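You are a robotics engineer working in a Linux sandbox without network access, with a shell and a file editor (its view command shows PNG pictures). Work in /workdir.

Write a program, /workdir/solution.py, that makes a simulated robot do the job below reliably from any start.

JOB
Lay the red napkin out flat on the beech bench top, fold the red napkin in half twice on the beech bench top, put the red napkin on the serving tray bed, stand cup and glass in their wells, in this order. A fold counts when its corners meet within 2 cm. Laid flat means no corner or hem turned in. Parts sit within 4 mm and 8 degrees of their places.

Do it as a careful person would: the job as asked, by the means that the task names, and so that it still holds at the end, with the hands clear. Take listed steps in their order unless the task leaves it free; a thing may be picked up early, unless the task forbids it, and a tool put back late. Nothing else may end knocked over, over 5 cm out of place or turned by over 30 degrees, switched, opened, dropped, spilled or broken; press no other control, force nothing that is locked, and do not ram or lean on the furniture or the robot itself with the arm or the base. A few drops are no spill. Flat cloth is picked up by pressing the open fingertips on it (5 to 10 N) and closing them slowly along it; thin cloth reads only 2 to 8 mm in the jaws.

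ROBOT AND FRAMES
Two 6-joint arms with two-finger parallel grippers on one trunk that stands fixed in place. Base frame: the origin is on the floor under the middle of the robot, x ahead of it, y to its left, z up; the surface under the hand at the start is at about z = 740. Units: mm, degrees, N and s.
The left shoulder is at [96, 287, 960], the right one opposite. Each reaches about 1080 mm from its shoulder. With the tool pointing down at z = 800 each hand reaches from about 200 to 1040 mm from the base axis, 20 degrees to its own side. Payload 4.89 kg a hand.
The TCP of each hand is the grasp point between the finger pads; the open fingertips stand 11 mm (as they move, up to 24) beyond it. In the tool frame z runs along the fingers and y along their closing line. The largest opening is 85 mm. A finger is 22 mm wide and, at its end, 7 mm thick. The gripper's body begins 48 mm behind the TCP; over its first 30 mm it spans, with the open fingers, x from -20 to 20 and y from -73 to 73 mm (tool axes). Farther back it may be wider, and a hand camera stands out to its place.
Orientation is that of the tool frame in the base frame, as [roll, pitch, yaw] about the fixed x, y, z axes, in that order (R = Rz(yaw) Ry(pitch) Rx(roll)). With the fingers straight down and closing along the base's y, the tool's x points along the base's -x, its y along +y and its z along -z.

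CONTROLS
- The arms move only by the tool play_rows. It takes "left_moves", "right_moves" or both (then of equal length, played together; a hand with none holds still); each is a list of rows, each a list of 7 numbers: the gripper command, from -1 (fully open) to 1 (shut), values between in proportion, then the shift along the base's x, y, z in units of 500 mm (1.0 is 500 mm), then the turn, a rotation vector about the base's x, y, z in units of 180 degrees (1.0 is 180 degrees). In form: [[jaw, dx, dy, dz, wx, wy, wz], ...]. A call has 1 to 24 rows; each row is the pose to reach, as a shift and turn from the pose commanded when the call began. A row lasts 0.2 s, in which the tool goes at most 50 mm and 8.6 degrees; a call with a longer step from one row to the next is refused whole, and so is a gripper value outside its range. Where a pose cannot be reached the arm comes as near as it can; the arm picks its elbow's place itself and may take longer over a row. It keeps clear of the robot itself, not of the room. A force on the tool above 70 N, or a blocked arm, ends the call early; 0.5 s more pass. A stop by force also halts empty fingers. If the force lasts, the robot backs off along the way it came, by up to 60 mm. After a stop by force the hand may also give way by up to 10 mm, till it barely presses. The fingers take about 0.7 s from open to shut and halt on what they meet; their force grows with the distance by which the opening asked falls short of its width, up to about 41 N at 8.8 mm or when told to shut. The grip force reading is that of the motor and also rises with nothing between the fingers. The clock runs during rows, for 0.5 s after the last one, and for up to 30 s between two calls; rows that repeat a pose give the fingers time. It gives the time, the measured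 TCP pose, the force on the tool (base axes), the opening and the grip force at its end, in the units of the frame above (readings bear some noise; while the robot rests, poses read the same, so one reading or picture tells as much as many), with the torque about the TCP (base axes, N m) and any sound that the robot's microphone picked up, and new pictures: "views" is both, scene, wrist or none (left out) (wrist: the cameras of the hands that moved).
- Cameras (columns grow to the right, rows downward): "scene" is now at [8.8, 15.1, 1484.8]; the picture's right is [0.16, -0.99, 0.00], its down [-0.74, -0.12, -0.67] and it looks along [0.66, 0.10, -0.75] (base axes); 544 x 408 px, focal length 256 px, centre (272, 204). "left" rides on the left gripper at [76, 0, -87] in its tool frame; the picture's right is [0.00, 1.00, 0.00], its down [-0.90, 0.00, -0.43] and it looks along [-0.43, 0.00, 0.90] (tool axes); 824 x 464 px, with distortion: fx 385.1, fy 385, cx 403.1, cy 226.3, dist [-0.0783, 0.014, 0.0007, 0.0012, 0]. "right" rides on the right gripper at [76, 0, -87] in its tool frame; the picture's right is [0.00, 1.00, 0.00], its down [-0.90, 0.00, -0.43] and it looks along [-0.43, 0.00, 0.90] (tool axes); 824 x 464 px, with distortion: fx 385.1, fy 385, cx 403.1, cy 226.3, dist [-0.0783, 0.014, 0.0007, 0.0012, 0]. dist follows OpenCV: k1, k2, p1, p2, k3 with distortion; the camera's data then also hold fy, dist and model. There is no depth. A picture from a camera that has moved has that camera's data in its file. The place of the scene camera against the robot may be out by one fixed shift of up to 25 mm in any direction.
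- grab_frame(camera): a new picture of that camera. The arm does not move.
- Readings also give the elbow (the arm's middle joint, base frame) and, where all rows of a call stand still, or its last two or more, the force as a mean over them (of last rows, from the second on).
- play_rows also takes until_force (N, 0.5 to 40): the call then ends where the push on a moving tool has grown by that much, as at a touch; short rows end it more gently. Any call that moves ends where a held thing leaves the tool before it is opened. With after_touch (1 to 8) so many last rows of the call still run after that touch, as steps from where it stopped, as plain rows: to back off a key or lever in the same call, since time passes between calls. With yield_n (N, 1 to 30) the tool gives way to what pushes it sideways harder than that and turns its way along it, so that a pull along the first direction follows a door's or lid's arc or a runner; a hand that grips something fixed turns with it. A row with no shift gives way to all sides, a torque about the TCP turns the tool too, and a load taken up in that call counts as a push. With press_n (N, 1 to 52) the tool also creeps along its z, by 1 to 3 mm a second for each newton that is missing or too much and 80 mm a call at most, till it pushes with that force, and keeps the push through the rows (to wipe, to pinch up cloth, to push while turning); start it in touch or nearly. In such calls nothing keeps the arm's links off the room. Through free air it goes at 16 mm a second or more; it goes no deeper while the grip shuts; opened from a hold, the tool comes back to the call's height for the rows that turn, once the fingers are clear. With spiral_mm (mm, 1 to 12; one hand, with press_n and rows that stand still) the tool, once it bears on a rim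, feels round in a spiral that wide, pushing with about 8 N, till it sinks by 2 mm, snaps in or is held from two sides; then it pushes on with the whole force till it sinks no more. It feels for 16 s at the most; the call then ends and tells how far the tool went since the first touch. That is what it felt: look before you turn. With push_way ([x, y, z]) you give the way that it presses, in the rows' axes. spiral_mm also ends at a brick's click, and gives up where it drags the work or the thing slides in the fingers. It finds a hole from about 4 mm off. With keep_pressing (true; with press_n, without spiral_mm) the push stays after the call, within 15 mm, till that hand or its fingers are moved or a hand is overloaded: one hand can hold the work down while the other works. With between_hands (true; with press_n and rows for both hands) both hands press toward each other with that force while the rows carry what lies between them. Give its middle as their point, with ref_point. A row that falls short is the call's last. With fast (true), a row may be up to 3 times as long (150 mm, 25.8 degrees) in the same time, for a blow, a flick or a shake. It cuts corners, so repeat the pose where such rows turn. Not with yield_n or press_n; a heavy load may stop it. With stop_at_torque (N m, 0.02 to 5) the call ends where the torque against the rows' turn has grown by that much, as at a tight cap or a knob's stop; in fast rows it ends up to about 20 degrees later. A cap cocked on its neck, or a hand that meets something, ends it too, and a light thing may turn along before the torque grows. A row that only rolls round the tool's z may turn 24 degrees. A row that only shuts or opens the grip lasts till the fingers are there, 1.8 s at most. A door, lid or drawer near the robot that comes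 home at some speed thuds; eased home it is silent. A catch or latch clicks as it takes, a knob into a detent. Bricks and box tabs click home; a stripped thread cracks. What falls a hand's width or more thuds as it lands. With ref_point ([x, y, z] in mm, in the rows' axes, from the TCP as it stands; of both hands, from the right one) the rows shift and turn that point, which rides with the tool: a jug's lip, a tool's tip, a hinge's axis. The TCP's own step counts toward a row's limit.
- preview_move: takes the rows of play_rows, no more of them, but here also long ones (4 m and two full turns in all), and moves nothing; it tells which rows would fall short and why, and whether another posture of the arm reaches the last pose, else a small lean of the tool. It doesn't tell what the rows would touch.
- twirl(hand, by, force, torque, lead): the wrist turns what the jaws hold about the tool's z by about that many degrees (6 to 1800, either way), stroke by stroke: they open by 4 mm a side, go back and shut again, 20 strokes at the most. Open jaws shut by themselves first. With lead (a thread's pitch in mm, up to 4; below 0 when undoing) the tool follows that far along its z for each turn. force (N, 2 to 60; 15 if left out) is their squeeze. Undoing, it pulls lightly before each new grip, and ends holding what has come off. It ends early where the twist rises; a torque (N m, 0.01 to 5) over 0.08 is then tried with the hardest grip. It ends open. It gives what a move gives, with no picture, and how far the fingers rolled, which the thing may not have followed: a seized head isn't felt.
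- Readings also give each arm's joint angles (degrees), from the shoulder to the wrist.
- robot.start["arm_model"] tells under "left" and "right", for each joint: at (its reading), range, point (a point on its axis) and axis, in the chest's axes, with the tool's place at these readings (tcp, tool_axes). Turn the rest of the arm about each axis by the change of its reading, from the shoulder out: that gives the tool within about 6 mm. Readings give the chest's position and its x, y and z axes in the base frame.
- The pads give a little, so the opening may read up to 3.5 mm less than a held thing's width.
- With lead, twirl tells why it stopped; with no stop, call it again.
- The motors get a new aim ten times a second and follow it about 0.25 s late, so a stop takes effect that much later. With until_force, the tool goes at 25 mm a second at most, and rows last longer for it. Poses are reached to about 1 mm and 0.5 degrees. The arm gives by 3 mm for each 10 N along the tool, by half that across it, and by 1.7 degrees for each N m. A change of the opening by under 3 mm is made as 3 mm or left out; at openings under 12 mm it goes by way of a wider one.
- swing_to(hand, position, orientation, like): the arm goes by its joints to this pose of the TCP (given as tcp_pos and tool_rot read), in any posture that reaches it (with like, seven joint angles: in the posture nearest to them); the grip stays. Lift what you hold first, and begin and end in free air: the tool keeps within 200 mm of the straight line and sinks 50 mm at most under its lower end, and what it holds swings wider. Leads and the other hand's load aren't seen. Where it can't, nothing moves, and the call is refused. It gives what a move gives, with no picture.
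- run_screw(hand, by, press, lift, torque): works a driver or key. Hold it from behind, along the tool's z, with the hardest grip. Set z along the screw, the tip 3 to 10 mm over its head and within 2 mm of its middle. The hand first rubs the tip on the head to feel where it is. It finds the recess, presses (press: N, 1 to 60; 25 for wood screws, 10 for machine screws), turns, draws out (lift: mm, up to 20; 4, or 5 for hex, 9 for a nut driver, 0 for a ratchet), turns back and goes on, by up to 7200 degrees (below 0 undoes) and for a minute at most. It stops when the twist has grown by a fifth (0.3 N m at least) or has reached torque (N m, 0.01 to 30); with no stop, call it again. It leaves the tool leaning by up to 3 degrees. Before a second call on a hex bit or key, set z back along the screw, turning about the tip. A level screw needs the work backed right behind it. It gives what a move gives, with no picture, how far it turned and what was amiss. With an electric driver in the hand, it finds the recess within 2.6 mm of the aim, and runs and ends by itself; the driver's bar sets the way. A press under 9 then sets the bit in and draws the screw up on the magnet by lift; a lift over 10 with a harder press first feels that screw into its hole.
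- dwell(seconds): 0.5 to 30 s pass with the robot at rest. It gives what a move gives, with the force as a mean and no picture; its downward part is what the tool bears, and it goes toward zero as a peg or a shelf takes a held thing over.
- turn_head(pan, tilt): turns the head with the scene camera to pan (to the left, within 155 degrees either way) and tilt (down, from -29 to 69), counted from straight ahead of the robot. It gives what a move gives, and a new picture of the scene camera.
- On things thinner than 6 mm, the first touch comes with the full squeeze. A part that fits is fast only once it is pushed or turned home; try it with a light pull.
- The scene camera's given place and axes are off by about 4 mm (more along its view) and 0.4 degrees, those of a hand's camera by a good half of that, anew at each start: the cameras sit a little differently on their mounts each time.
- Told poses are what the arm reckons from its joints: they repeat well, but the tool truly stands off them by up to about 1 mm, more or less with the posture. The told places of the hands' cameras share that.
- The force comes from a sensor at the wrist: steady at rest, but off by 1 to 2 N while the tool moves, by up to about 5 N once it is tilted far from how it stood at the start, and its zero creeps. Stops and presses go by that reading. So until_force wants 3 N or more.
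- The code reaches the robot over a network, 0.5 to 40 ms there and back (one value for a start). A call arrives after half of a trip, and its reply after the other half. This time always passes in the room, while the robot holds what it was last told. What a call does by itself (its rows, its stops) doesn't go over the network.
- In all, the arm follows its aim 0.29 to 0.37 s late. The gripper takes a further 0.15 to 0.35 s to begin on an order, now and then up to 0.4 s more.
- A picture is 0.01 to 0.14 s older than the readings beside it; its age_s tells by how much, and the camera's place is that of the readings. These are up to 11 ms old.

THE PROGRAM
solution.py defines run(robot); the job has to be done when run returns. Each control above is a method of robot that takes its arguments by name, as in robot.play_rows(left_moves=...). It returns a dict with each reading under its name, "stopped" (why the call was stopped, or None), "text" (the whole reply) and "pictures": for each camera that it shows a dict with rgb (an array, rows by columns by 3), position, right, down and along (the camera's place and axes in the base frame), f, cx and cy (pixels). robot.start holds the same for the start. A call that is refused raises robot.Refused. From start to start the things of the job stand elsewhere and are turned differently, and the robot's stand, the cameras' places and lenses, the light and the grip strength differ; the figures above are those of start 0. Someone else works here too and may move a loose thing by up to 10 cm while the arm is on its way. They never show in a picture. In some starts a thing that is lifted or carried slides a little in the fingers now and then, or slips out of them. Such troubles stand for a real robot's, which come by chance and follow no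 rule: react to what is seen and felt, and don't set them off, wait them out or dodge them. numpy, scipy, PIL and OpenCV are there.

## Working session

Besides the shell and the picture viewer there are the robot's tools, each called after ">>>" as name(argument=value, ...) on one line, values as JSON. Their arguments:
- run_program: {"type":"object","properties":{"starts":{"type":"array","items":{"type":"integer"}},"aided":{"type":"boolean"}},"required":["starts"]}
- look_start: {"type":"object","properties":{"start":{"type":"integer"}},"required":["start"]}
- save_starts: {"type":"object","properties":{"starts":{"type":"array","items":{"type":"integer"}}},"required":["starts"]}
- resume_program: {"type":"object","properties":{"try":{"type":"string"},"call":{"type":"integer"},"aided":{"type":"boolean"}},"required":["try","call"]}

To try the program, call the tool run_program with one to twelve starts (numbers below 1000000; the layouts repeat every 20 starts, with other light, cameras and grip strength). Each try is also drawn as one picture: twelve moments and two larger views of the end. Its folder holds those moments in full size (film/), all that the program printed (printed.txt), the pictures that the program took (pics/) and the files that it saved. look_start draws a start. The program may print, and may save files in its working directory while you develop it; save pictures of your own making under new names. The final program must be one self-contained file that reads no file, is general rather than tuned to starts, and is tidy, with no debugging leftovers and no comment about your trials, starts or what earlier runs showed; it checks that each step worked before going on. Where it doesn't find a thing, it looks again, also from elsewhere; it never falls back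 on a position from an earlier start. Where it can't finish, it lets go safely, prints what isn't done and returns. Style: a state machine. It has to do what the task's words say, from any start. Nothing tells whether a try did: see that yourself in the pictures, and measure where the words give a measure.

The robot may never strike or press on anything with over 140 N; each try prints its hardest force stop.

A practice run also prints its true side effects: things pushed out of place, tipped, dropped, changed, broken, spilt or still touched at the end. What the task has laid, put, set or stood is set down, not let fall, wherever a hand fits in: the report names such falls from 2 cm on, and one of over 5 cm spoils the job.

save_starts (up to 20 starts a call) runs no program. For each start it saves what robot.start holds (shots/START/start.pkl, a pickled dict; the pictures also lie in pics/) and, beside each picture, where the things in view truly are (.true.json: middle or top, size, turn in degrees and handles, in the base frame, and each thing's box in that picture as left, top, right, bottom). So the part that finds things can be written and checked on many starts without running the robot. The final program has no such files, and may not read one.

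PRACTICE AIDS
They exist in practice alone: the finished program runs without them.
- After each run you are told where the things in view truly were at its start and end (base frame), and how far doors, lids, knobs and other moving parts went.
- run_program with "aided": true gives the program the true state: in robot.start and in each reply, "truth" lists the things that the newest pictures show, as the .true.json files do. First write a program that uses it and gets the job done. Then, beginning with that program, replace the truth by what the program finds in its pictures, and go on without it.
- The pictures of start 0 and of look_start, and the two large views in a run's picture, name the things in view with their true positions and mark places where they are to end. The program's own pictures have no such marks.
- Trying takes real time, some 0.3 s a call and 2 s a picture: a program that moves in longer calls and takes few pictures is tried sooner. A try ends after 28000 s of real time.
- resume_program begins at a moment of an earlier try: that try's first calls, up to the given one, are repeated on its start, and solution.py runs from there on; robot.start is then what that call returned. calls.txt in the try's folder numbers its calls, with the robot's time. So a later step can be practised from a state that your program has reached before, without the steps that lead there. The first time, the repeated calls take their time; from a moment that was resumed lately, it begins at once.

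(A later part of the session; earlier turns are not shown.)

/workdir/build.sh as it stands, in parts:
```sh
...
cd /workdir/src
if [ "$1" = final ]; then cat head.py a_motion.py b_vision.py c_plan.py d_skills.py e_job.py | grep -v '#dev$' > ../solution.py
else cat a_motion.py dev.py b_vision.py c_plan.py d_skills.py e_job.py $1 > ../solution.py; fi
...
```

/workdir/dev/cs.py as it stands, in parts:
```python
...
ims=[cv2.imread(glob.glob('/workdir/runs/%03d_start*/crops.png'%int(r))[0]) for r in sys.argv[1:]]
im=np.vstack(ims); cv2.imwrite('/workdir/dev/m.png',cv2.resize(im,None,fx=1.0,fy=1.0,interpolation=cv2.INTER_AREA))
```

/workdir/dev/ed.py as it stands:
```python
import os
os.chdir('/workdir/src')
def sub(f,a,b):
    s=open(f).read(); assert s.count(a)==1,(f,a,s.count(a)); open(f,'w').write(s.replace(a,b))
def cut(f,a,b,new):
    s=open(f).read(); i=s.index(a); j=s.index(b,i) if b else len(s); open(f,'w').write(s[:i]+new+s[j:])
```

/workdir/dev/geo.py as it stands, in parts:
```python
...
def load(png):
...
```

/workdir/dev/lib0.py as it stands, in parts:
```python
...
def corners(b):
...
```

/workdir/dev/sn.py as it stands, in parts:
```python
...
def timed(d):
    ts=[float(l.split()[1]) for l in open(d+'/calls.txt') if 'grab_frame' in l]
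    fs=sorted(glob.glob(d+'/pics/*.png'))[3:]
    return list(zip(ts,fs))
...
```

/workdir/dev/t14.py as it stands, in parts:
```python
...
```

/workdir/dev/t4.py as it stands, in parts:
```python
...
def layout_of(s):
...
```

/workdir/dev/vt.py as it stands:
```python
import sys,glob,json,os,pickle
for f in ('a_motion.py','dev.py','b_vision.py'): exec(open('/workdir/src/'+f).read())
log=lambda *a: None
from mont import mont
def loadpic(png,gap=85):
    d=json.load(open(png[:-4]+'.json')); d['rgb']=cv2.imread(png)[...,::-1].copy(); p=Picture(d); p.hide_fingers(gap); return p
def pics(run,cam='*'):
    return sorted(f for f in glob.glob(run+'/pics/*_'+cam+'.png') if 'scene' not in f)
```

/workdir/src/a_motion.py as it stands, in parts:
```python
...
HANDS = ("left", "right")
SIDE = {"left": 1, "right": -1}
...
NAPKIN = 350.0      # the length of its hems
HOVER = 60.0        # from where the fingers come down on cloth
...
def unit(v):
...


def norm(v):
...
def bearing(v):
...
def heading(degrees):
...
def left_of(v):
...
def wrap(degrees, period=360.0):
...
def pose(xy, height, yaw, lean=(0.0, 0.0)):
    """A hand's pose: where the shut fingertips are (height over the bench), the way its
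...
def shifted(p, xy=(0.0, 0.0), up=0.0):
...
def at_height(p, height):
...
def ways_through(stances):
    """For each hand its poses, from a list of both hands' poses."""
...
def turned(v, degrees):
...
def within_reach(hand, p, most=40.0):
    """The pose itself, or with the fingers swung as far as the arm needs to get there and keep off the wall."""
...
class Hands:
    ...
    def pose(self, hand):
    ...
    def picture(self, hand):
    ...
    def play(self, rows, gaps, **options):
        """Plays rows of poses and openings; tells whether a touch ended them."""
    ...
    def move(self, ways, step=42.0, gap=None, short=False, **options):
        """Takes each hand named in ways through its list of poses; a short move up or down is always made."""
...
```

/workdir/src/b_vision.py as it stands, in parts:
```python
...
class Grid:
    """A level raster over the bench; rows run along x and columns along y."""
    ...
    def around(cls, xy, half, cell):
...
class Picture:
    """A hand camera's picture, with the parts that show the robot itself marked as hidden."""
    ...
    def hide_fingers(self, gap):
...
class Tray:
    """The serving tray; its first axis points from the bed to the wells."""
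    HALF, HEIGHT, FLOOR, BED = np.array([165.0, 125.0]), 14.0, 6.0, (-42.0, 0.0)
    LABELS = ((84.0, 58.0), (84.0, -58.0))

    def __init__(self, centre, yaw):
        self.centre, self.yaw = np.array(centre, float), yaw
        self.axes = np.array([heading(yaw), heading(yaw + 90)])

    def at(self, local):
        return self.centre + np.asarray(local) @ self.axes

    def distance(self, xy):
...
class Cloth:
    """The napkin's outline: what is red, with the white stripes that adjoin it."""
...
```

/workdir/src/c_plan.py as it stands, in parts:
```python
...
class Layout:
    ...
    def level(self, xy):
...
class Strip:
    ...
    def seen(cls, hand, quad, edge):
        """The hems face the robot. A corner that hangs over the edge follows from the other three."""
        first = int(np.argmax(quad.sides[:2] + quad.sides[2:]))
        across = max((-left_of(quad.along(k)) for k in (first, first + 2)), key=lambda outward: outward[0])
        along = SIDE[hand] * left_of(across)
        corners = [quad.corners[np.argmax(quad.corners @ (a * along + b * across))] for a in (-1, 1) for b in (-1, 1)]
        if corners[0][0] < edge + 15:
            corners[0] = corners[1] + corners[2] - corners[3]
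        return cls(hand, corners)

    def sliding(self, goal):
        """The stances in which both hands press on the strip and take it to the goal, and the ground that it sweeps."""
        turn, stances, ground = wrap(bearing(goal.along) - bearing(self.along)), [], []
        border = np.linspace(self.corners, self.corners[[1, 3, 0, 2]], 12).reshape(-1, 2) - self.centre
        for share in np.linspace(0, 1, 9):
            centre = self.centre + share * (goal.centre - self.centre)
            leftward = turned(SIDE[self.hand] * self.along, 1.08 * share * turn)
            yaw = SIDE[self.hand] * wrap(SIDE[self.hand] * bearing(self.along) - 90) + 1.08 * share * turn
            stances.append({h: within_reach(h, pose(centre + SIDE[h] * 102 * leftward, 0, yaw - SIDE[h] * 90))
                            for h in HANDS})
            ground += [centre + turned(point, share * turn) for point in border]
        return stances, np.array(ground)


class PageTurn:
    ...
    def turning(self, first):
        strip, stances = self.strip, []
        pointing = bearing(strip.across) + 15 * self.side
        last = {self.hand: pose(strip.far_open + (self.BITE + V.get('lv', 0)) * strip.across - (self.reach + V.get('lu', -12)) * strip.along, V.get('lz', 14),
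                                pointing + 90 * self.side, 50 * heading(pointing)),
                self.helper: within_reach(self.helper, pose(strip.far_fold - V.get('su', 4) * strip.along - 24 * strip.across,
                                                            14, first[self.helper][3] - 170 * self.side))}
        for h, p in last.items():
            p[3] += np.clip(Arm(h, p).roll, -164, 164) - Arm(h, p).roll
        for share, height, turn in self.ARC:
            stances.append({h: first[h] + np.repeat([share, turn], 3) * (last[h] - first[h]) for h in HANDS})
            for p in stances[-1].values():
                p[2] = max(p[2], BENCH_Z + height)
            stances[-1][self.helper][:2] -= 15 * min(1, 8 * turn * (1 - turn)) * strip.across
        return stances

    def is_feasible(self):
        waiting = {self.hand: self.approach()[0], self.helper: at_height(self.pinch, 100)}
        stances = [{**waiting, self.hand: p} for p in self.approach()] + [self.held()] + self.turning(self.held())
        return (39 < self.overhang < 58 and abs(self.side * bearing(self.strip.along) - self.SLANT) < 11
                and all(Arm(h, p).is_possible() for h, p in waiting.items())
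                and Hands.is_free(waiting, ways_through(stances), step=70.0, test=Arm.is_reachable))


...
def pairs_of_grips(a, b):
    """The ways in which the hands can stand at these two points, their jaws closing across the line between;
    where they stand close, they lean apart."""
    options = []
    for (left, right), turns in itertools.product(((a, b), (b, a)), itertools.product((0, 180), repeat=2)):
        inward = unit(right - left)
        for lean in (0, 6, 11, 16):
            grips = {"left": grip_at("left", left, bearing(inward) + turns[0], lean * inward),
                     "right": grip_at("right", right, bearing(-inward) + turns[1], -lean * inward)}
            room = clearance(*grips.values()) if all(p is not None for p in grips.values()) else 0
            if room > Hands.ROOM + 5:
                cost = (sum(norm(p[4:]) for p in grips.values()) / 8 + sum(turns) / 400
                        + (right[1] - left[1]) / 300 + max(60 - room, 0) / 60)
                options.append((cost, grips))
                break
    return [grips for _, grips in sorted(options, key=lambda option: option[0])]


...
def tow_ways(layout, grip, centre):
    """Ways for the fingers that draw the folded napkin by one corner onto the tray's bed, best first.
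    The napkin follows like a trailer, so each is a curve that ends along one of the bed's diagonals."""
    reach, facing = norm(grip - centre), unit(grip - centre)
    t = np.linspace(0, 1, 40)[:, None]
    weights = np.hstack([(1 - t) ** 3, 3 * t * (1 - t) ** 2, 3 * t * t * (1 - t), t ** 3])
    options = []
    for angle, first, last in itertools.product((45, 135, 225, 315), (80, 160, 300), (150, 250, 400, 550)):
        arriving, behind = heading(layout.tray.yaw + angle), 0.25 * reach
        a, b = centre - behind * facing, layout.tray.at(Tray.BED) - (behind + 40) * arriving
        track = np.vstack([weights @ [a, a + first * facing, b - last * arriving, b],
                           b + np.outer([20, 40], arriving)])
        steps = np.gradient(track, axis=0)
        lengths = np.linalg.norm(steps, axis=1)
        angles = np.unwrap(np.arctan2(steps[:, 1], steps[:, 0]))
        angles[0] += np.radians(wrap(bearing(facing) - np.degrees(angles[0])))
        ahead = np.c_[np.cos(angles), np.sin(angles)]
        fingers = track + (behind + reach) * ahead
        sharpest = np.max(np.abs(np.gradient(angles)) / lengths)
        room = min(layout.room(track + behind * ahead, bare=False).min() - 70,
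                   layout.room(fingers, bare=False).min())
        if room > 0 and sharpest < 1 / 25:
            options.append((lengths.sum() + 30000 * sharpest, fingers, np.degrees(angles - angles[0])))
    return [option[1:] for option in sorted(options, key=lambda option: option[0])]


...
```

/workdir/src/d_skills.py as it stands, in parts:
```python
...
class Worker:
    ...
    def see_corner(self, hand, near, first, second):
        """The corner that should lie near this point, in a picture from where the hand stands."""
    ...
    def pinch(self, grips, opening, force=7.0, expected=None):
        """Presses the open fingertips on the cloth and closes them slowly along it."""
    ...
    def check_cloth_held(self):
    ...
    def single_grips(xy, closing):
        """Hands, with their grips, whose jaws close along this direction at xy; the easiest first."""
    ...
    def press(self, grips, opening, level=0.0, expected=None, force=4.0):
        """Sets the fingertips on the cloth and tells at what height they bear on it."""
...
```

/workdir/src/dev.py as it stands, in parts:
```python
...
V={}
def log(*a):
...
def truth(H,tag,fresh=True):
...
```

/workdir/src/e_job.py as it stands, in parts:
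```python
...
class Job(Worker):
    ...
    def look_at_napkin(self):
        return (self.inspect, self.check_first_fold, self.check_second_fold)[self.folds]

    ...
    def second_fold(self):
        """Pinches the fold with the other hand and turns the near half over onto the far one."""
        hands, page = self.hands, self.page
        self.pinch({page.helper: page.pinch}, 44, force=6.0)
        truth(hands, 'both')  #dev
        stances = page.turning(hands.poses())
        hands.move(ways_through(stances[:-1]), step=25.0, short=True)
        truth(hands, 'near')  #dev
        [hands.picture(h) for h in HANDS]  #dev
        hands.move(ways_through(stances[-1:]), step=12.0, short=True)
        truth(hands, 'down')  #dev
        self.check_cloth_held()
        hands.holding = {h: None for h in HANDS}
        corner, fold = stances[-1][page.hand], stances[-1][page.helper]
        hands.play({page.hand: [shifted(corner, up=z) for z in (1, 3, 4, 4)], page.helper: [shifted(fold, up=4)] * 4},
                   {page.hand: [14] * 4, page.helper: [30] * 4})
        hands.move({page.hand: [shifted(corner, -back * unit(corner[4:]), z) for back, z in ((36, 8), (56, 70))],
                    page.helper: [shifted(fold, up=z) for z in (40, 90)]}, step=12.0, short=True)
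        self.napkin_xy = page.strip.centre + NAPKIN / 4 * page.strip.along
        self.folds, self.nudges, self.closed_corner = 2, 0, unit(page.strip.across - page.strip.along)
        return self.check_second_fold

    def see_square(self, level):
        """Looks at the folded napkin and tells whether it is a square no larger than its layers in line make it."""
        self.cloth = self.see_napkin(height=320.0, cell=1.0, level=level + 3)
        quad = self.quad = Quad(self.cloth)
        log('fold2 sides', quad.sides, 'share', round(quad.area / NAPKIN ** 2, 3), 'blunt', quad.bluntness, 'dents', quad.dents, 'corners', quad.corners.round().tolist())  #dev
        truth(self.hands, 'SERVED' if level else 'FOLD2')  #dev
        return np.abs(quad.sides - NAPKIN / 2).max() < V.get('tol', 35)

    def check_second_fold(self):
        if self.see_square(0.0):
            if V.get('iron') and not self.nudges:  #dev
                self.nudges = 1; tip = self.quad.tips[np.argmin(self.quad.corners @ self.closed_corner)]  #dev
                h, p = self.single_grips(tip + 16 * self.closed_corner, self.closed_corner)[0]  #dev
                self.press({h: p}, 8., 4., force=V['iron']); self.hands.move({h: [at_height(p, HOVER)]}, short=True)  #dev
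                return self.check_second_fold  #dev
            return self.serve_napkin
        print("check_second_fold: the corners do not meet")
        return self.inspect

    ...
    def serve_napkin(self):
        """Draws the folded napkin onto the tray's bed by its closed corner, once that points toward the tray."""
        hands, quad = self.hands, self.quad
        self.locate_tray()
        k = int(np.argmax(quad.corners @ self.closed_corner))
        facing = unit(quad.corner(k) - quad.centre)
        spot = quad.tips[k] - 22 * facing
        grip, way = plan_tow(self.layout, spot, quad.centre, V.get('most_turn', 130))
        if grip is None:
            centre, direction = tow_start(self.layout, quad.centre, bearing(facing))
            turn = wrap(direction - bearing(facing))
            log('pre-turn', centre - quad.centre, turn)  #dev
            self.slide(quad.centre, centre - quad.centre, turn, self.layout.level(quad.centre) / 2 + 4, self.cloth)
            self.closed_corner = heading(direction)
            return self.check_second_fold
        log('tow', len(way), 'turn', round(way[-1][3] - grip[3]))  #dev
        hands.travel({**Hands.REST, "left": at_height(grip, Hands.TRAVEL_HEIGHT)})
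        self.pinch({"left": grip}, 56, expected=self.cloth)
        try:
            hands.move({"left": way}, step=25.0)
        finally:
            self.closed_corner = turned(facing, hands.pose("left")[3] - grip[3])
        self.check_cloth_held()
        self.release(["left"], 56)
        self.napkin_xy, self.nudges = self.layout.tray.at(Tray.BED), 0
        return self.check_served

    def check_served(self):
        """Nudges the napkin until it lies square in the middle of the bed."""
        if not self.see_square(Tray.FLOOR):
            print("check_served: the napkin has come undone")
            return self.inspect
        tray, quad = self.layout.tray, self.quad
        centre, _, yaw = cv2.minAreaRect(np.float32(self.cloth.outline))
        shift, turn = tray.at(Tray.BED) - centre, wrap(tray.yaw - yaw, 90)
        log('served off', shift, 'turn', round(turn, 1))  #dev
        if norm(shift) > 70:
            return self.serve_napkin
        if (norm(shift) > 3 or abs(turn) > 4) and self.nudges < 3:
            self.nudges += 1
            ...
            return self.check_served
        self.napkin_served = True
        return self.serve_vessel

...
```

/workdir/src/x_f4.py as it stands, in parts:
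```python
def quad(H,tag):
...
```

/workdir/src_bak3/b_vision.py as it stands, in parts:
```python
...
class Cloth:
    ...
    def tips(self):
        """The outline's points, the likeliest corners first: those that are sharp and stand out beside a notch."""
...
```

```bash
cd /workdir; cat > dev/lg.py <<'E'
import sys,glob,re
d=glob.glob('/workdir/runs/%03d_start%s'%(int(sys.argv[1]),sys.argv[2] if len(sys.argv)>2 else '*'))[0]
t0=float(sys.argv[3]) if len(sys.argv)>3 else 0; t1=float(sys.argv[4]) if len(sys.argv)>4 else 1e9; t=0
for l in open(d+'/log.txt'):
    if l.startswith('== '): t=float(l.split()[2]); cur=l.split()[1]
    if not t0<=t<=t1 or l.startswith(('  circle','  gain','  tray','  glass','variant','== look','tray')): continue
    if l.startswith('T '):
        try:
            oc=eval(l[l.index('[['):l.index(']]')+2]); l=' '.join(l.split()[:2])+' '+' '.join(f'{x},{y},{z-740}' for x,y,z in oc)+l[l.index(']]')+2:]
        except ValueError: pass
    if l.startswith('pinched'): l='pinched '+' '.join(re.findall(r'gap ([\d.-]+)',l))
    l=re.sub(r'\s+',' ',l.replace('.0,',',').replace('.0]',']'))
    print(l[:230],end=' ' if l.startswith('== ') else '\n')
E
python3 dev/lg.py 97
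```

```text
== inspect 232.6  quad share 0.986 sides [352.4 350.7 345.4 356.1] diag [493.6 499.6] blunt [5.2 2.1 3.8 3.7] dents [ 5.5 1.2 11.2 14.1] corners [[411, 152], [414, -200], [765, -192], [767, 154]] 
T inspected 764,156,1 408,150,1 411,-200,2 764,-191,1 open 0.99 top 749.0 pairs [347. 350. 501.3] 
== first_fold 237.1  F1 plan [452. -20.] right [335. 60.] {'left': array([427.4, 110.4, 740. , -90. , 0. , -0. ]), 'right': array([ 427.6, -158.1, 740. , 90. , 0. , 0. ])} 
pinched 2.4 2.4
T hang 361,156,55 336,149,388 332,-192,383 352,-183,51 open 0.09 top 1136.0 pairs [332.7 334. 479.1] 
T drawn 452,164,3 624,149,135 618,-191,130 447,-184,2 open 0.58 top 884.0 pairs [213.7 217.3 412. ] 
 corner left [444. 161.] [-8. 6.] 
 corner right [ 450. -188.] [-2. 7.] 
== check_first_fold 272.5  fold1 lengths [356.8 364.7] widths [172. 174.4] share 0.481 blunt [2.7 5.9 2.8 2. ] dents [10.4 7. 6.7 12.1] corners [[448, 163], [620, 162], [447, -194], [621, -203]] overhang -66 slant -90 
T FOLD1 448,164,4 446,156,8 448,-190,1 447,-185,1 open 0.49 top 758.0 pairs [ 5.1 9.2 354. ] 
== check_first_fold 291.6  fold1 lengths [365.2 365.2] widths [176.8 176.8] share 0.457 blunt [1.2 0.5 6.5 2.7] dents [-2.3 8.8 6.5 7.5] corners [[322, 48], [405, 205], [655, -102], [738, 55]] overhang 60 slant -24 
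T FOLD1 343,50,-30 337,44,2 653,-98,1 647,-97,1 open 0.49 top 757.0 pairs [ 6.1 33.1 346.4] 
== check_first_fold 307.8  fold1 lengths [363.2 363.2] widths [175.7 175.7] share 0.462 blunt [1.2 0.3 6.3 2.8] dents [-3.7 7.3 6.6 7.6] corners [[328, 65], [418, 216], [649, -105], [739, 46]] overhang 54 slant -28 
T FOLD1 341,66,-25 339,61,2 647,-101,1 641,-100,1 open 0.49 top 756.0 pairs [ 6.1 27.5 349.6] 
== take_corner 313.0  pinched 66.0 2.1
T corner 337,64,22 343,55,30 647,-101,1 641,-100,1 open 0.5 top 772.0 pairs [ 6.1 13.5 351.8] 
== second_fold 325.9  pinched 12.0 2.1
T both 345,78,32 351,70,40 642,-99,1 638,-98,1 open 0.48 top 782.0 pairs [ 4.1 12.8 347.1] 
T near 629,-87,58 612,-84,63 642,-99,2 638,-98,2 open 0.25 top 803.0 pairs [ 4.1 18. 69.6] 
T down 658,-105,30 641,-101,36 641,-102,1 637,-99,1 open 0.25 top 776.0 pairs [ 5. 18.5 36.3] 
== check_second_fold 347.7  fold2 sides [186.5 178.6 186.5 178.1] share 0.26 blunt [ 5.1 12. 0.2 11.3] dents [ 1.4 12.2 3.4 5.7] corners [[624, 121], [494, -13], [627, -131], [757, 2]] 
T FOLD2 628,-130,10 633,-129,2 626,-112,1 623,-110,1 open 0.27 top 768.0 pairs [ 3.6 9.5 22.5] 
== check_second_fold 361.6  fold2 sides [183.2 186.2 187.5 179.2] share 0.264 blunt [ 5.3 10.8 5.9 9.7] dents [ 1.9 11. 5. 3.9] corners [[624, 121], [497, -11], [633, -138], [758, 2]] 
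T FOLD2 633,-134,2 640,-133,1 625,-116,1 622,-110,1 open 0.27 top 764.0 pairs [ 6.7 7.1 29.2] 
== serve_napkin 365.7  tow 42 turn -55 
pinched 7.2 85.2
== check_served 402.9  fold2 sides [196.3 196.9 161.3 171.3] share 0.26 blunt [ 5.1 10.1 6.4 1.9] dents [3.7 1.5 8.2 3.9] corners [[624, 508], [604, 313], [800, 331], [795, 492]] 
T SERVED 609,321,8 617,312,7 617,338,8 620,343,7 open 0.25 top 779.0 pairs [ 5.9 12.1 31.1] 
served off [-10. 2.2] turn -5.7 
== check_served 415.2  fold2 sides [198.3 182.4 166.9 173.7] share 0.264 blunt [6. 1.5 7.7 2.8] dents [0.7 3.6 8.4 5.4] corners [[622, 509], [619, 311], [800, 329], [795, 496]] 
T SERVED 607,322,7 617,312,7 617,338,8 620,343,7 open 0.26 top 779.0 pairs [ 5.9 14.1 31.1] 
served off [-9.5 2.1] turn -5.7 
== check_served 425.9  fold2 sides [198.3 204.7 168.8 173.5] share 0.27 blunt [ 4.8 14.3 7.4 3.8] dents [6.5 1.5 8.9 6.1] corners [[622, 511], [595, 315], [799, 329], [795, 497]] 
T SERVED 601,327,7 616,313,7 616,339,7 619,344,7 open 0.26 top 779.0 pairs [ 5.8 19.2 31.1] 
served off [-10.6 6. ] turn -1.9 
SETBACK stopped: stopped in row 2 (left hand): the force on the tool passed its limit at 70 N (the readings are from after the stop); the commanded pose is now the measured one 
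== recover 436.9  == survey 439.7  layout [ 382. -346.] [1170. 850.] [690. 374.] 264 [442.4 463.9] [442.5 613.7] [701.7 406.9] [602. -26.] 
== prepare 445.0  == clear_workplace 445.0  == check_second_fold 445.0  fold2 sides [201.1 208.5 172.6 173.2] share 0.277 blunt [ 2.7 15.8 10.3 2.6] dents [9. 0.5 8.5 4.5] corners [[624, 513], [593, 314], [802, 324], [796, 497]] 
T FOLD2 600,329,7 615,315,7 616,339,7 619,344,6 open 0.26 top 777.0 pairs [ 5.9 18.9 29.3] 
== serve_napkin 449.9  SETBACK no way onto the tray 
== recover 452.0  == survey 453.4  layout [ 382. -346.] [1170. 850.] [690. 370.] 264 [442.4 463.9] [442.5 613.7] [702.1 409.8] [602. -26.] 
== prepare 457.9  == clear_workplace 457.9  == check_second_fold 457.9  fold2 sides [200.5 207.5 173. 172. ] share 0.276 blunt [ 1.9 16. 10.3 2.7] dents [8.1 1.1 8.6 4.3] corners [[625, 512], [594, 314], [801, 324], [796, 496]] 
T FOLD2 600,329,7 615,315,7 616,339,7 619,344,6 open 0.26 top 777.0 pairs [ 5.9 18.9 29.3] 
== serve_napkin 463.2  SETBACK no way onto the tray 
== recover 465.3  
```

```bash
cd /workdir/runs/097_start5; ls pics | tail -22 | grep png | tr '\n' ' '; tail -62 calls.txt | head -36 | cut -c1-150; cat > /workdir/dev/pk.py <<'E'
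# pk.py run start t0 t1 [cols] : hand pictures taken between these times
from sn import *
d=glob.glob('/workdir/runs/%03d_start%s'%(int(sys.argv[1]),sys.argv[2]))[0]; t0,t1=map(float,sys.argv[3:5]); n=int(sys.argv[5]) if len(sys.argv)>5 else 4
ts=[float(l.split()[1]) for l in open(d+'/calls.txt') if 'grab_frame' in l]; fs=sorted(glob.glob(d+'/pics/*.png'))
ims=[]
for t,f in zip(ts[::-1],fs[::-1]):
    if t0<=t<=t1 and 'scene' not in f:
        im=cv2.imread(f)[:,140:666]; im=cv2.resize(np.uint8(255*(im/255.)**0.75),(340,300),interpolation=cv2.INTER_AREA); cv2.putText(im,f'{t:.0f} {f.split("_")[-1][0]}',(3,15),0,0.55,(0,255,0),2); ims.insert(0,im)
while len(ims)%n: ims.append(ims[0]*0)
cv2.imwrite('/workdir/dev/m.png',np.vstack([np.hstack(ims[i:i+n]) for i in range(0,len(ims),n)]))
E
cd /workdir/dev; python3 pk.py 97 5 310 412
```

```text
279_left.png 280_scene.png 282_left.png 285_left.png 286_right.png 288_left.png 289_right.png 291_left.png 293_left.png 294_scene.png 296_left.png 203 402.9 s play_rows
204 404.6 s play_rows
205 404.6 s grab_frame
206 406.4 s play_rows
207 406.4 s grab_frame
208 406.6 s grab_frame
209 409.1 s play_rows
210 409.2 s grab_frame
211 410.5 s play_rows
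212 412.6 s play_rows
213 414.1 s play_rows
214 415.2 s play_rows
215 417.1 s play_rows
216 417.1 s grab_frame
217 417.3 s grab_frame
218 419.8 s play_rows
219 419.9 s grab_frame
220 421.2 s play_rows
221 423.3 s play_rows
222 424.8 s play_rows
223 425.9 s play_rows
224 427.8 s play_rows
225 427.9 s grab_frame
226 429.8 s play_rows
227 429.9 s grab_frame
228 430.0 s grab_frame
229 432.6 s play_rows
230 432.6 s grab_frame
231 433.9 s play_rows
232 436.0 s play_rows
233 436.9 s play_rows
234 438.2 s play_rows
235 439.7 s play_rows
236 443.0 s play_rows
237 443.0 s grab_frame
238 443.1 s grab_frame
```

View /workdir/dev/m.png

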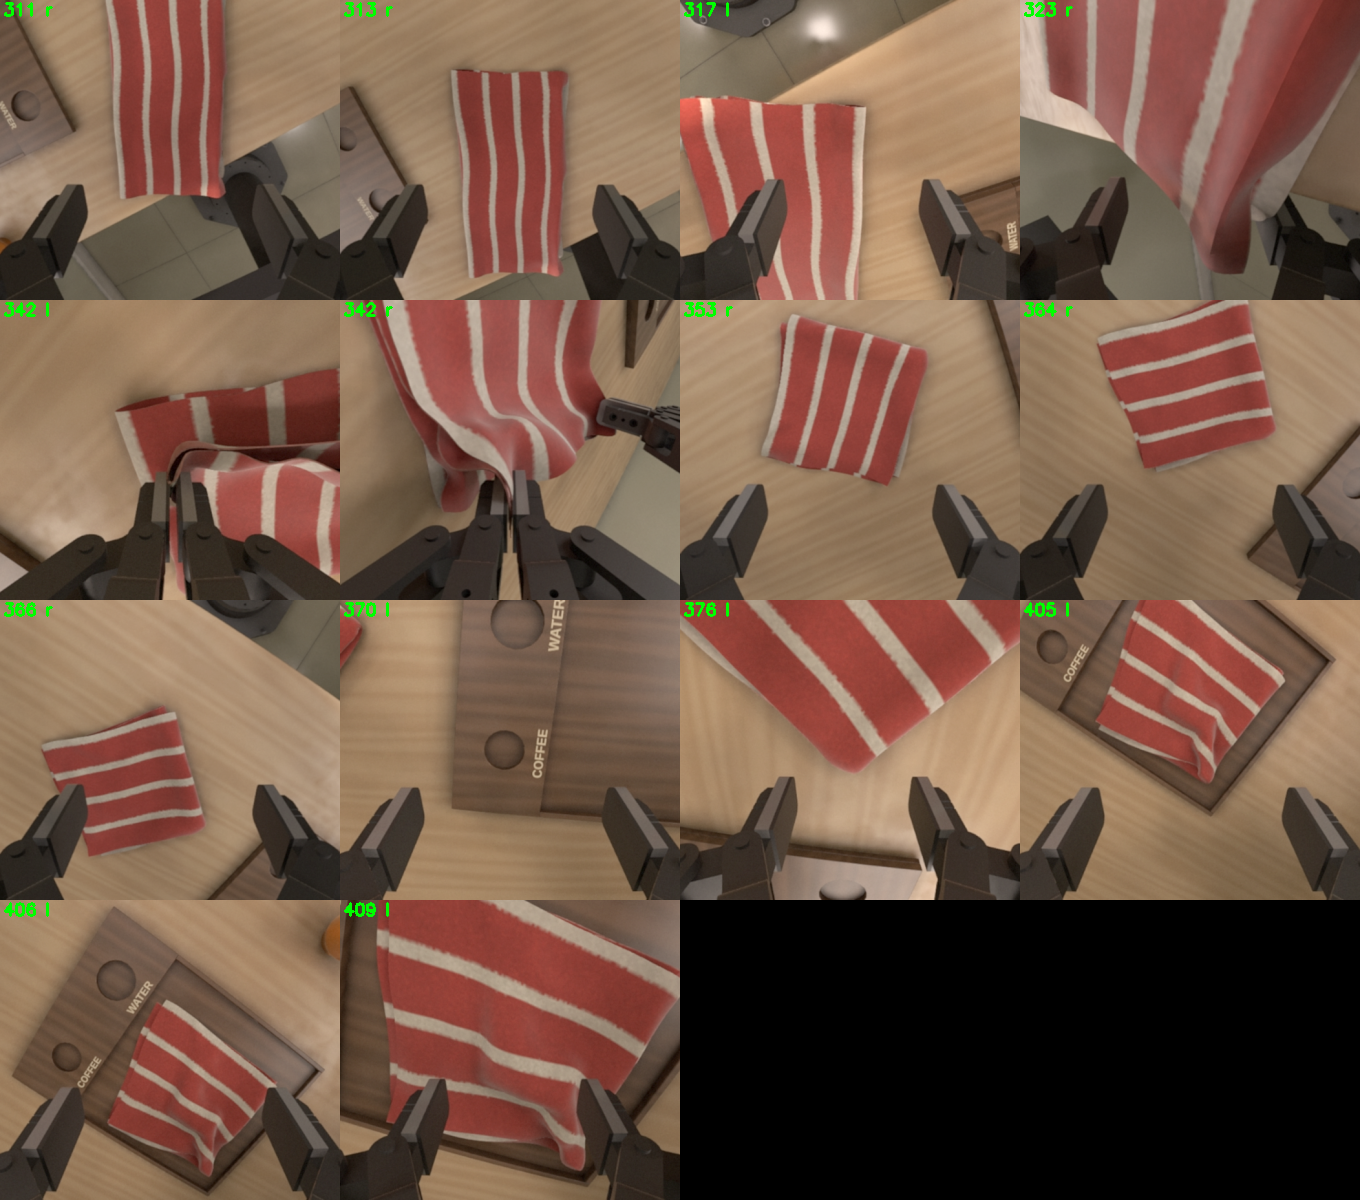

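```bash
cd /workdir; python3 - <<'E'
import json,glob
t=json.load(open(sorted(glob.glob('shots/5/pics/*scene.true.json'))[0]))
print([k for k in t] if isinstance(t,dict) else 'list')
for x in (t['things'] if isinstance(t,dict) else t):
    if any(w in x['name'] for w in ('napkin','tray','well','cup')): print(x)
E
python3 -c "
import cv2; im=cv2.imread('runs/097_start5/film.png'); print(im.shape); h=im.shape[0]; cv2.imwrite('dev/m.png',im[int(h*0.55):])"
```

```text
['time_s', 'things']
{'name': 'red napkin', 'centre': [772.0, -211.0, 748.0], 'corners': [[657.0, -126.0, 753.0], [725.0, -330.0, 763.0], [936.0, -209.0, 746.0], [926.0, -137.0, 744.0]], 'top_z': 783.0, 'own_corners': [[718.0, -84.0, 741.0], [820.0, -265.0, 754.0], [783.0, -164.0, 754.0], [899.0, -204.0, 749.0]], 'lies_open': 0.36, 'box': [368, 148, 447, 206]}
{'name': 'serving tray bed', 'top': [693.0, 411.0, 746.0], 'size': [234.0, 230.0], 'yaw': 174.0}
{'name': 'serving tray', 'centre': [689.0, 369.0, 747.0], 'size': [250.0, 330.0, 14.0], 'yaw': 174.0, 'tilt': 0, 'foot_top_z': [740.0, 754.0], 'box': [191, 130, 299, 200]}
{'name': 'orange demitasse cup', 'centre': [476.0, -78.0, 767.0], 'size': [76.0, 56.0, 55.0], 'yaw': -5.0, 'tilt': 0, 'foot_top_z': [740.0, 795.0], 'box': [350, 222, 371, 247]}
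(1000, 1280, 3)
```

View /workdir/dev/m.png

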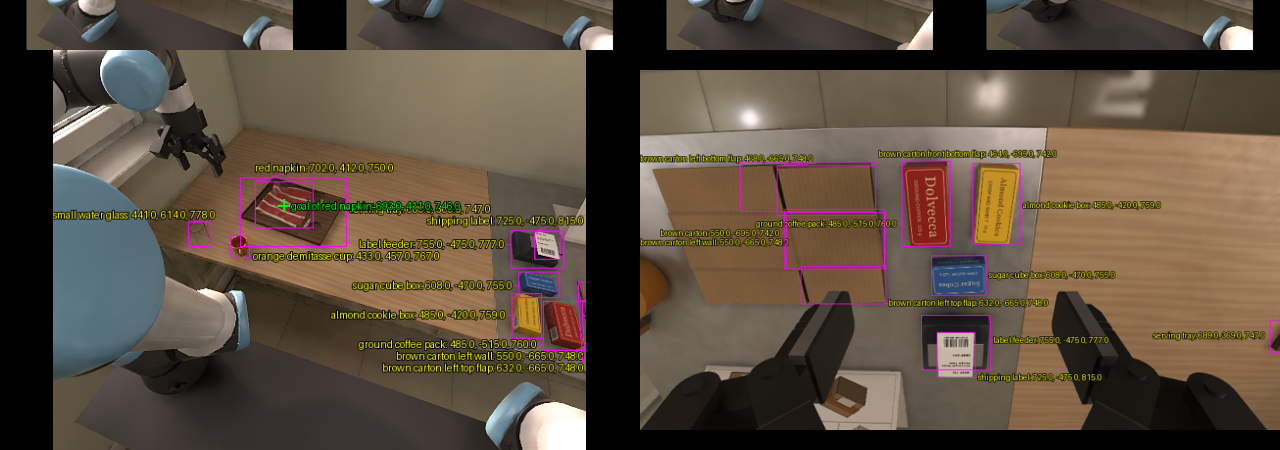

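```bash
cd /workdir/dev; cat > p3.py <<'E'
from ed import *
f='c_plan.py'
sub(f,'''            corners[0] = corners[1] + corners[2] - corners[3]
''','''            corners[0] = corners[2] + (NAPKIN + 4) * unit(corners[1] - corners[3])
''')
sub(f,'turned(SIDE[self.hand] * self.along, 1.08 * share * turn)','turned(SIDE[self.hand] * self.along, share * turn)')
sub(f,'- 90) + 1.08 * share * turn','- 90) + share * turn')
cut(f,'        last = {self.hand: pose(strip.far_open','        for h, p in last.items():','''        last = {self.hand: pose(strip.far_open + (self.BITE + V.get('lv', 2)) * strip.across - (self.reach + V.get('lu', 3)) * strip.along, 14,
                                pointing + 90 * self.side, 50 * heading(pointing)),
                self.helper: within_reach(self.helper, pose(strip.far_fold - 8 * strip.along - 24 * strip.across,
                                                            14, first[self.helper][3] - 170 * self.side))}
''')
sub(f,'''    def is_feasible(self):
        waiting''','''    def leaving(self, last):
        """The stances in which the jaws open, the lower finger keeping its place, and then draw back."""
        corner, fold = last[self.hand], last[self.helper]
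        pointing = unit(corner[4:])
        return [{self.hand: shifted(corner, ahead * pointing, z), self.helper: shifted(fold, up=up)}
                for ahead, z, up in ((0, 1, 2), (3, 5, 4), (6, 9, 4), (7, 10, 4), (7, 10, 4), (7, 10, 4),
                                     (-30, 16, 30), (-55, 45, 60), (-60, 80, 90))]

    def is_feasible(self):
        waiting''')
sub(f,'''arriving, behind = heading(layout.tray.yaw + angle), 0.25 * reach''','''arriving, behind = heading(layout.tray.yaw + angle), 0.45 * reach''')
sub(f,'- (behind + 40) * arriving','- (behind + 46) * arriving')
sub(f,'''    options = []
    for angle, first, last in''','''    options, bed = [], layout.tray.at(Tray.BED)
    if norm(centre - bed) < 70:
        arriving = heading(bearing(facing) + wrap(layout.tray.yaw + 45 - bearing(facing), 90))
        return [(np.linspace(grip, bed + (reach + 5) * arriving, 6), np.zeros(6))]
    for angle, first, last in''')
sub(f,'behind * facing, layout.tray.at(Tray.BED) -','behind * facing, bed -')
f='e_job.py'
cut(f,"        hands.move(ways_through(stances[-1:]), step=12.0, short=True)\n        truth(hands, 'down')",'        self.napkin_xy = page.strip.centre','''        drift = self.drift_of(page.helper, page.strip.far_fold, -page.strip.across, -page.strip.along)
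        last = {h: shifted(p, drift) for h, p in stances[-1].items()}
        hands.move(ways_through([last]), step=12.0, short=True)
        truth(hands, 'down')  #dev
        self.check_cloth_held()
        hands.holding = {h: None for h in HANDS}
        leaving = page.leaving(last)
        hands.play(ways_through(leaving), {h: [12, 22] + [30] * (len(leaving) - 2) for h in HANDS})
''')
sub(f,"        [hands.picture(h) for h in HANDS]  #dev\n","        hands.picture(page.hand)  #dev\n")
sub(f,'''        self.folds, self.nudges, self.closed_corner = 2, 0, unit(page.strip.across - page.strip.along)
        return self.check_second_fold
''','''        self.folds, self.nudges, self.closed_corner = 2, 0, unit(page.strip.across - page.strip.along)
        return self.press_corner

    def drift_of(self, hand, corner, first, second):
        """How far this corner has been dragged since the napkin was last seen whole; nothing if it is hidden."""
        try:
            drift = self.see_corner(hand, corner, first, second) - self.cloth.corner(corner, first, second)
        except Setback:
            return np.zeros(2)
        log('  drift', drift)  #dev
        return drift * (norm(drift) < 25)

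    def press_corner(self):
        """Presses the open corner down, where its layers tend to stand up."""
        self.see_square(0.0)
        tip = self.quad.tips[np.argmin(self.quad.corners @ self.closed_corner)]
        for h, grip in self.single_grips(tip + 17 * self.closed_corner, self.closed_corner)[:1]:
            self.press({h: grip}, 8.0, 4.0, self.cloth, force=10.0)
            self.hands.move({h: [at_height(grip, HOVER)]}, short=True)
        return self.check_second_fold
''')
cut(f,"            if V.get('iron')","            return self.serve_napkin","")
sub(f,'''        return (self.inspect, self.check_first_fold, self.check_second_fold)[self.folds]''','''        if self.folds == 2 and self.layout.tray.distance(self.napkin_xy) < -40:
            return self.check_served
        return (self.inspect, self.check_first_fold, self.check_second_fold)[self.folds]''')
sub(f,"spot = quad.tips[k] - 22 * facing","spot = quad.tips[k] - V.get('tin', 22) * facing")
sub(f,'self.pinch({"left": grip}, 56, expected=self.cloth)','self.pinch({"left": grip}, V.get("top", 56), expected=self.cloth)')
sub(f,"self.napkin_xy, self.nudges = self.layout.tray.at(Tray.BED), 0","self.napkin_xy = self.layout.tray.at(Tray.BED)")
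sub(f,"self.layout.level(quad.centre) / 2 + 4, self.cloth)","4.0, self.cloth)")
cut(f,'''        """Nudges the napkin until''','        self.napkin_served = True','''        """The napkin has to lie, still folded, within the bed's rims."""
        if not self.see_square(Tray.FLOOR):
            print("check_served: the napkin has come undone")
            return self.inspect
        tray = self.layout.tray
        beyond = np.abs((self.cloth.outline - tray.at(Tray.BED)) @ tray.axes.T).max() - Tray.BED_HALF
        off = self.cloth.centre - tray.at(Tray.BED); log('served off', off, 'along/left', np.array([off @ self.closed_corner, off @ left_of(self.closed_corner)]), 'turn', round(wrap(cv2.minAreaRect(np.float32(self.cloth.outline))[2] - tray.yaw, 90), 1), 'beyond', round(beyond))  #dev
        if beyond > 2 + 4 * self.nudges:
            self.nudges += 1
            return self.serve_napkin
''')
sub('b_vision.py','''    LABELS =''','''    BED_HALF, LABELS = 115.0,''')
E
python3 p3.py; cd ..; ./build.sh; cd dev; cat > t15.py <<'E'
from sn import *
from t4 import layout_of
d='/workdir/runs/097_start5'; ts=[float(l.split()[1]) for l in open(d+'/calls.txt') if 'grab_frame' in l]; fs=sorted(glob.glob(d+'/pics/*.png')); TF=list(zip(ts[::-1],fs[::-1]))
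M={'left':[-1.9,0.8,0.2,0.3],'right':[0.1,-1.0,0.0,0.1]}
def ld(f,gap):
    j=json.load(open(f[:-4]+'.json')); j['rgb']=cv2.imread(f)[...,::-1].copy(); m=M[f.split('_')[-1][:-4]]; p=Picture(j,np.r_[m[:2],np.radians(m[2:])]); p.hide_fingers(gap); return p
B=layout_of(5)[0].bench; c=np.array([739.,46]); u=heading(-28); v=left_of(u)
a=Cloth([ld(f,85) for t,f in TF if 310<t<314 and 'scene' not in f],B,Grid((260,-170),(800,280),1.)); print(a.corner(c,-v,-u))
b=Cloth([ld(f,2) for t,f in TF if 341<t<343 and 'left' in f],B,Grid.around(c,90,1.),1.); print(b.corner(c,-v,-u))
E
python3 t15.py; python3 t14.py | cut -c1-70 | tr '\n' ';'
```

```text
[737.23410481  46.93894313]
[737.52483613  49.61578367]
0 right turn -26 26 len 436 lean 0 cpu 0.1;1 left pre [0. 0.] -170 turn -11 37 len 336 lean 0 cpu 0.6;2 right turn -51 71 len 714 lean 8 cpu 0.1;3 right turn -26 49 len 322 lean 0 cpu 0.1;4 right turn 11 82 len 582 lean 0 cpu 0.1;5 right turn -68 72 len 509 lean 0 cpu 0.1;6 right turn -71 71 len 444 lean 0 cpu 0.1;7 right turn -41 52 len 653 lean 0 cpu 0.1;8 left pre [0. 0.] 143 turn 65 87 len 422 lean 0 cpu 0.5;9 right turn -40 40 len 542 lean 12 cpu 0.1;10 right turn -73 103 len 446 lean 0 cpu 0.2;11 left pre [0. 0.] -149 turn -71 94 len 450 lean 0 cpu 0.8;12 right turn -19 125 len 507 lean 0 cpu 0.1;13 right turn -8 87 len 476 lean 0 cpu 0.1;14 right turn -89 112 len 514 lean 0 cpu 0.1;15 right turn 1 96 len 429 lean 0 cpu 0.1;16 right turn -26 41 len 417 lean 0 cpu 0.1;17 right turn -41 41 len 372 lean 0 cpu 0.1;18 left pre [0. 0.] -156 turn 20 64 len 380 lean 0 cpu 0.8;19 right turn -62 62 len 510 lean 0 cpu 0.1;
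```

```bash
cd /workdir; ls; wc -l src/*.py; cat build.sh; cat dev/q.py
```

```text
__pycache__
build.sh
dev
pics
runs
shots
solution.py
src
src_bak1
src_bak2
src_bak3
start0
   350 src/a_motion.py
   421 src/b_vision.py
   375 src/c_plan.py
   368 src/d_skills.py
    29 src/dev.py
   417 src/e_job.py
    52 src/x_base.py
    21 src/x_c1.py
    34 src/x_common.py
     5 src/x_e1.py
    27 src/x_e2.py
     6 src/x_e3.py
    13 src/x_e4.py
     8 src/x_e5.py
    12 src/x_e6.py
    17 src/x_f1.py
    11 src/x_f2.py
     8 src/x_f3.py
    19 src/x_f4.py
     4 src/x_f5.py
    18 src/x_f6.py
    17 src/x_g1.py
    16 src/x_g2.py
    15 src/x_g3.py
    10 src/x_go.py
    44 src/x_h.py
    17 src/x_i1.py
    42 src/x_k.py
     2 src/x_k1.py
     2 src/x_k2.py
    36 src/x_m1.py
    39 src/x_n.py
    36 src/x_o.py
    15 src/x_p1.py
    15 src/x_p2.py
    54 src/x_q.py
    58 src/x_r.py
    67 src/x_s.py
    21 src/x_s1.py
    46 src/x_t.py
    26 src/x_u.py
    35 src/x_v.py
    45 src/x_w.py
    20 src/x_y.py
    51 src/x_z.py
    21 src/x_z1.py
  2965 total
#!/bin/sh
cd /workdir/src
if [ "$1" = final ]; then cat head.py a_motion.py b_vision.py c_plan.py d_skills.py e_job.py | grep -v '#dev$' > ../solution.py
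else cat a_motion.py dev.py b_vision.py c_plan.py d_skills.py e_job.py $1 > ../solution.py; fi
python3 -m py_compile ../solution.py
import os,json,shutil
def queue(vs):
    shutil.rmtree('/workdir/dev/q',ignore_errors=True); os.makedirs('/workdir/dev/q'); os.chmod('/workdir/dev/q',0o777)
    for i,v in enumerate(vs): json.dump(v,open(f'/workdir/dev/q/{i:03d}.todo','w'))
```

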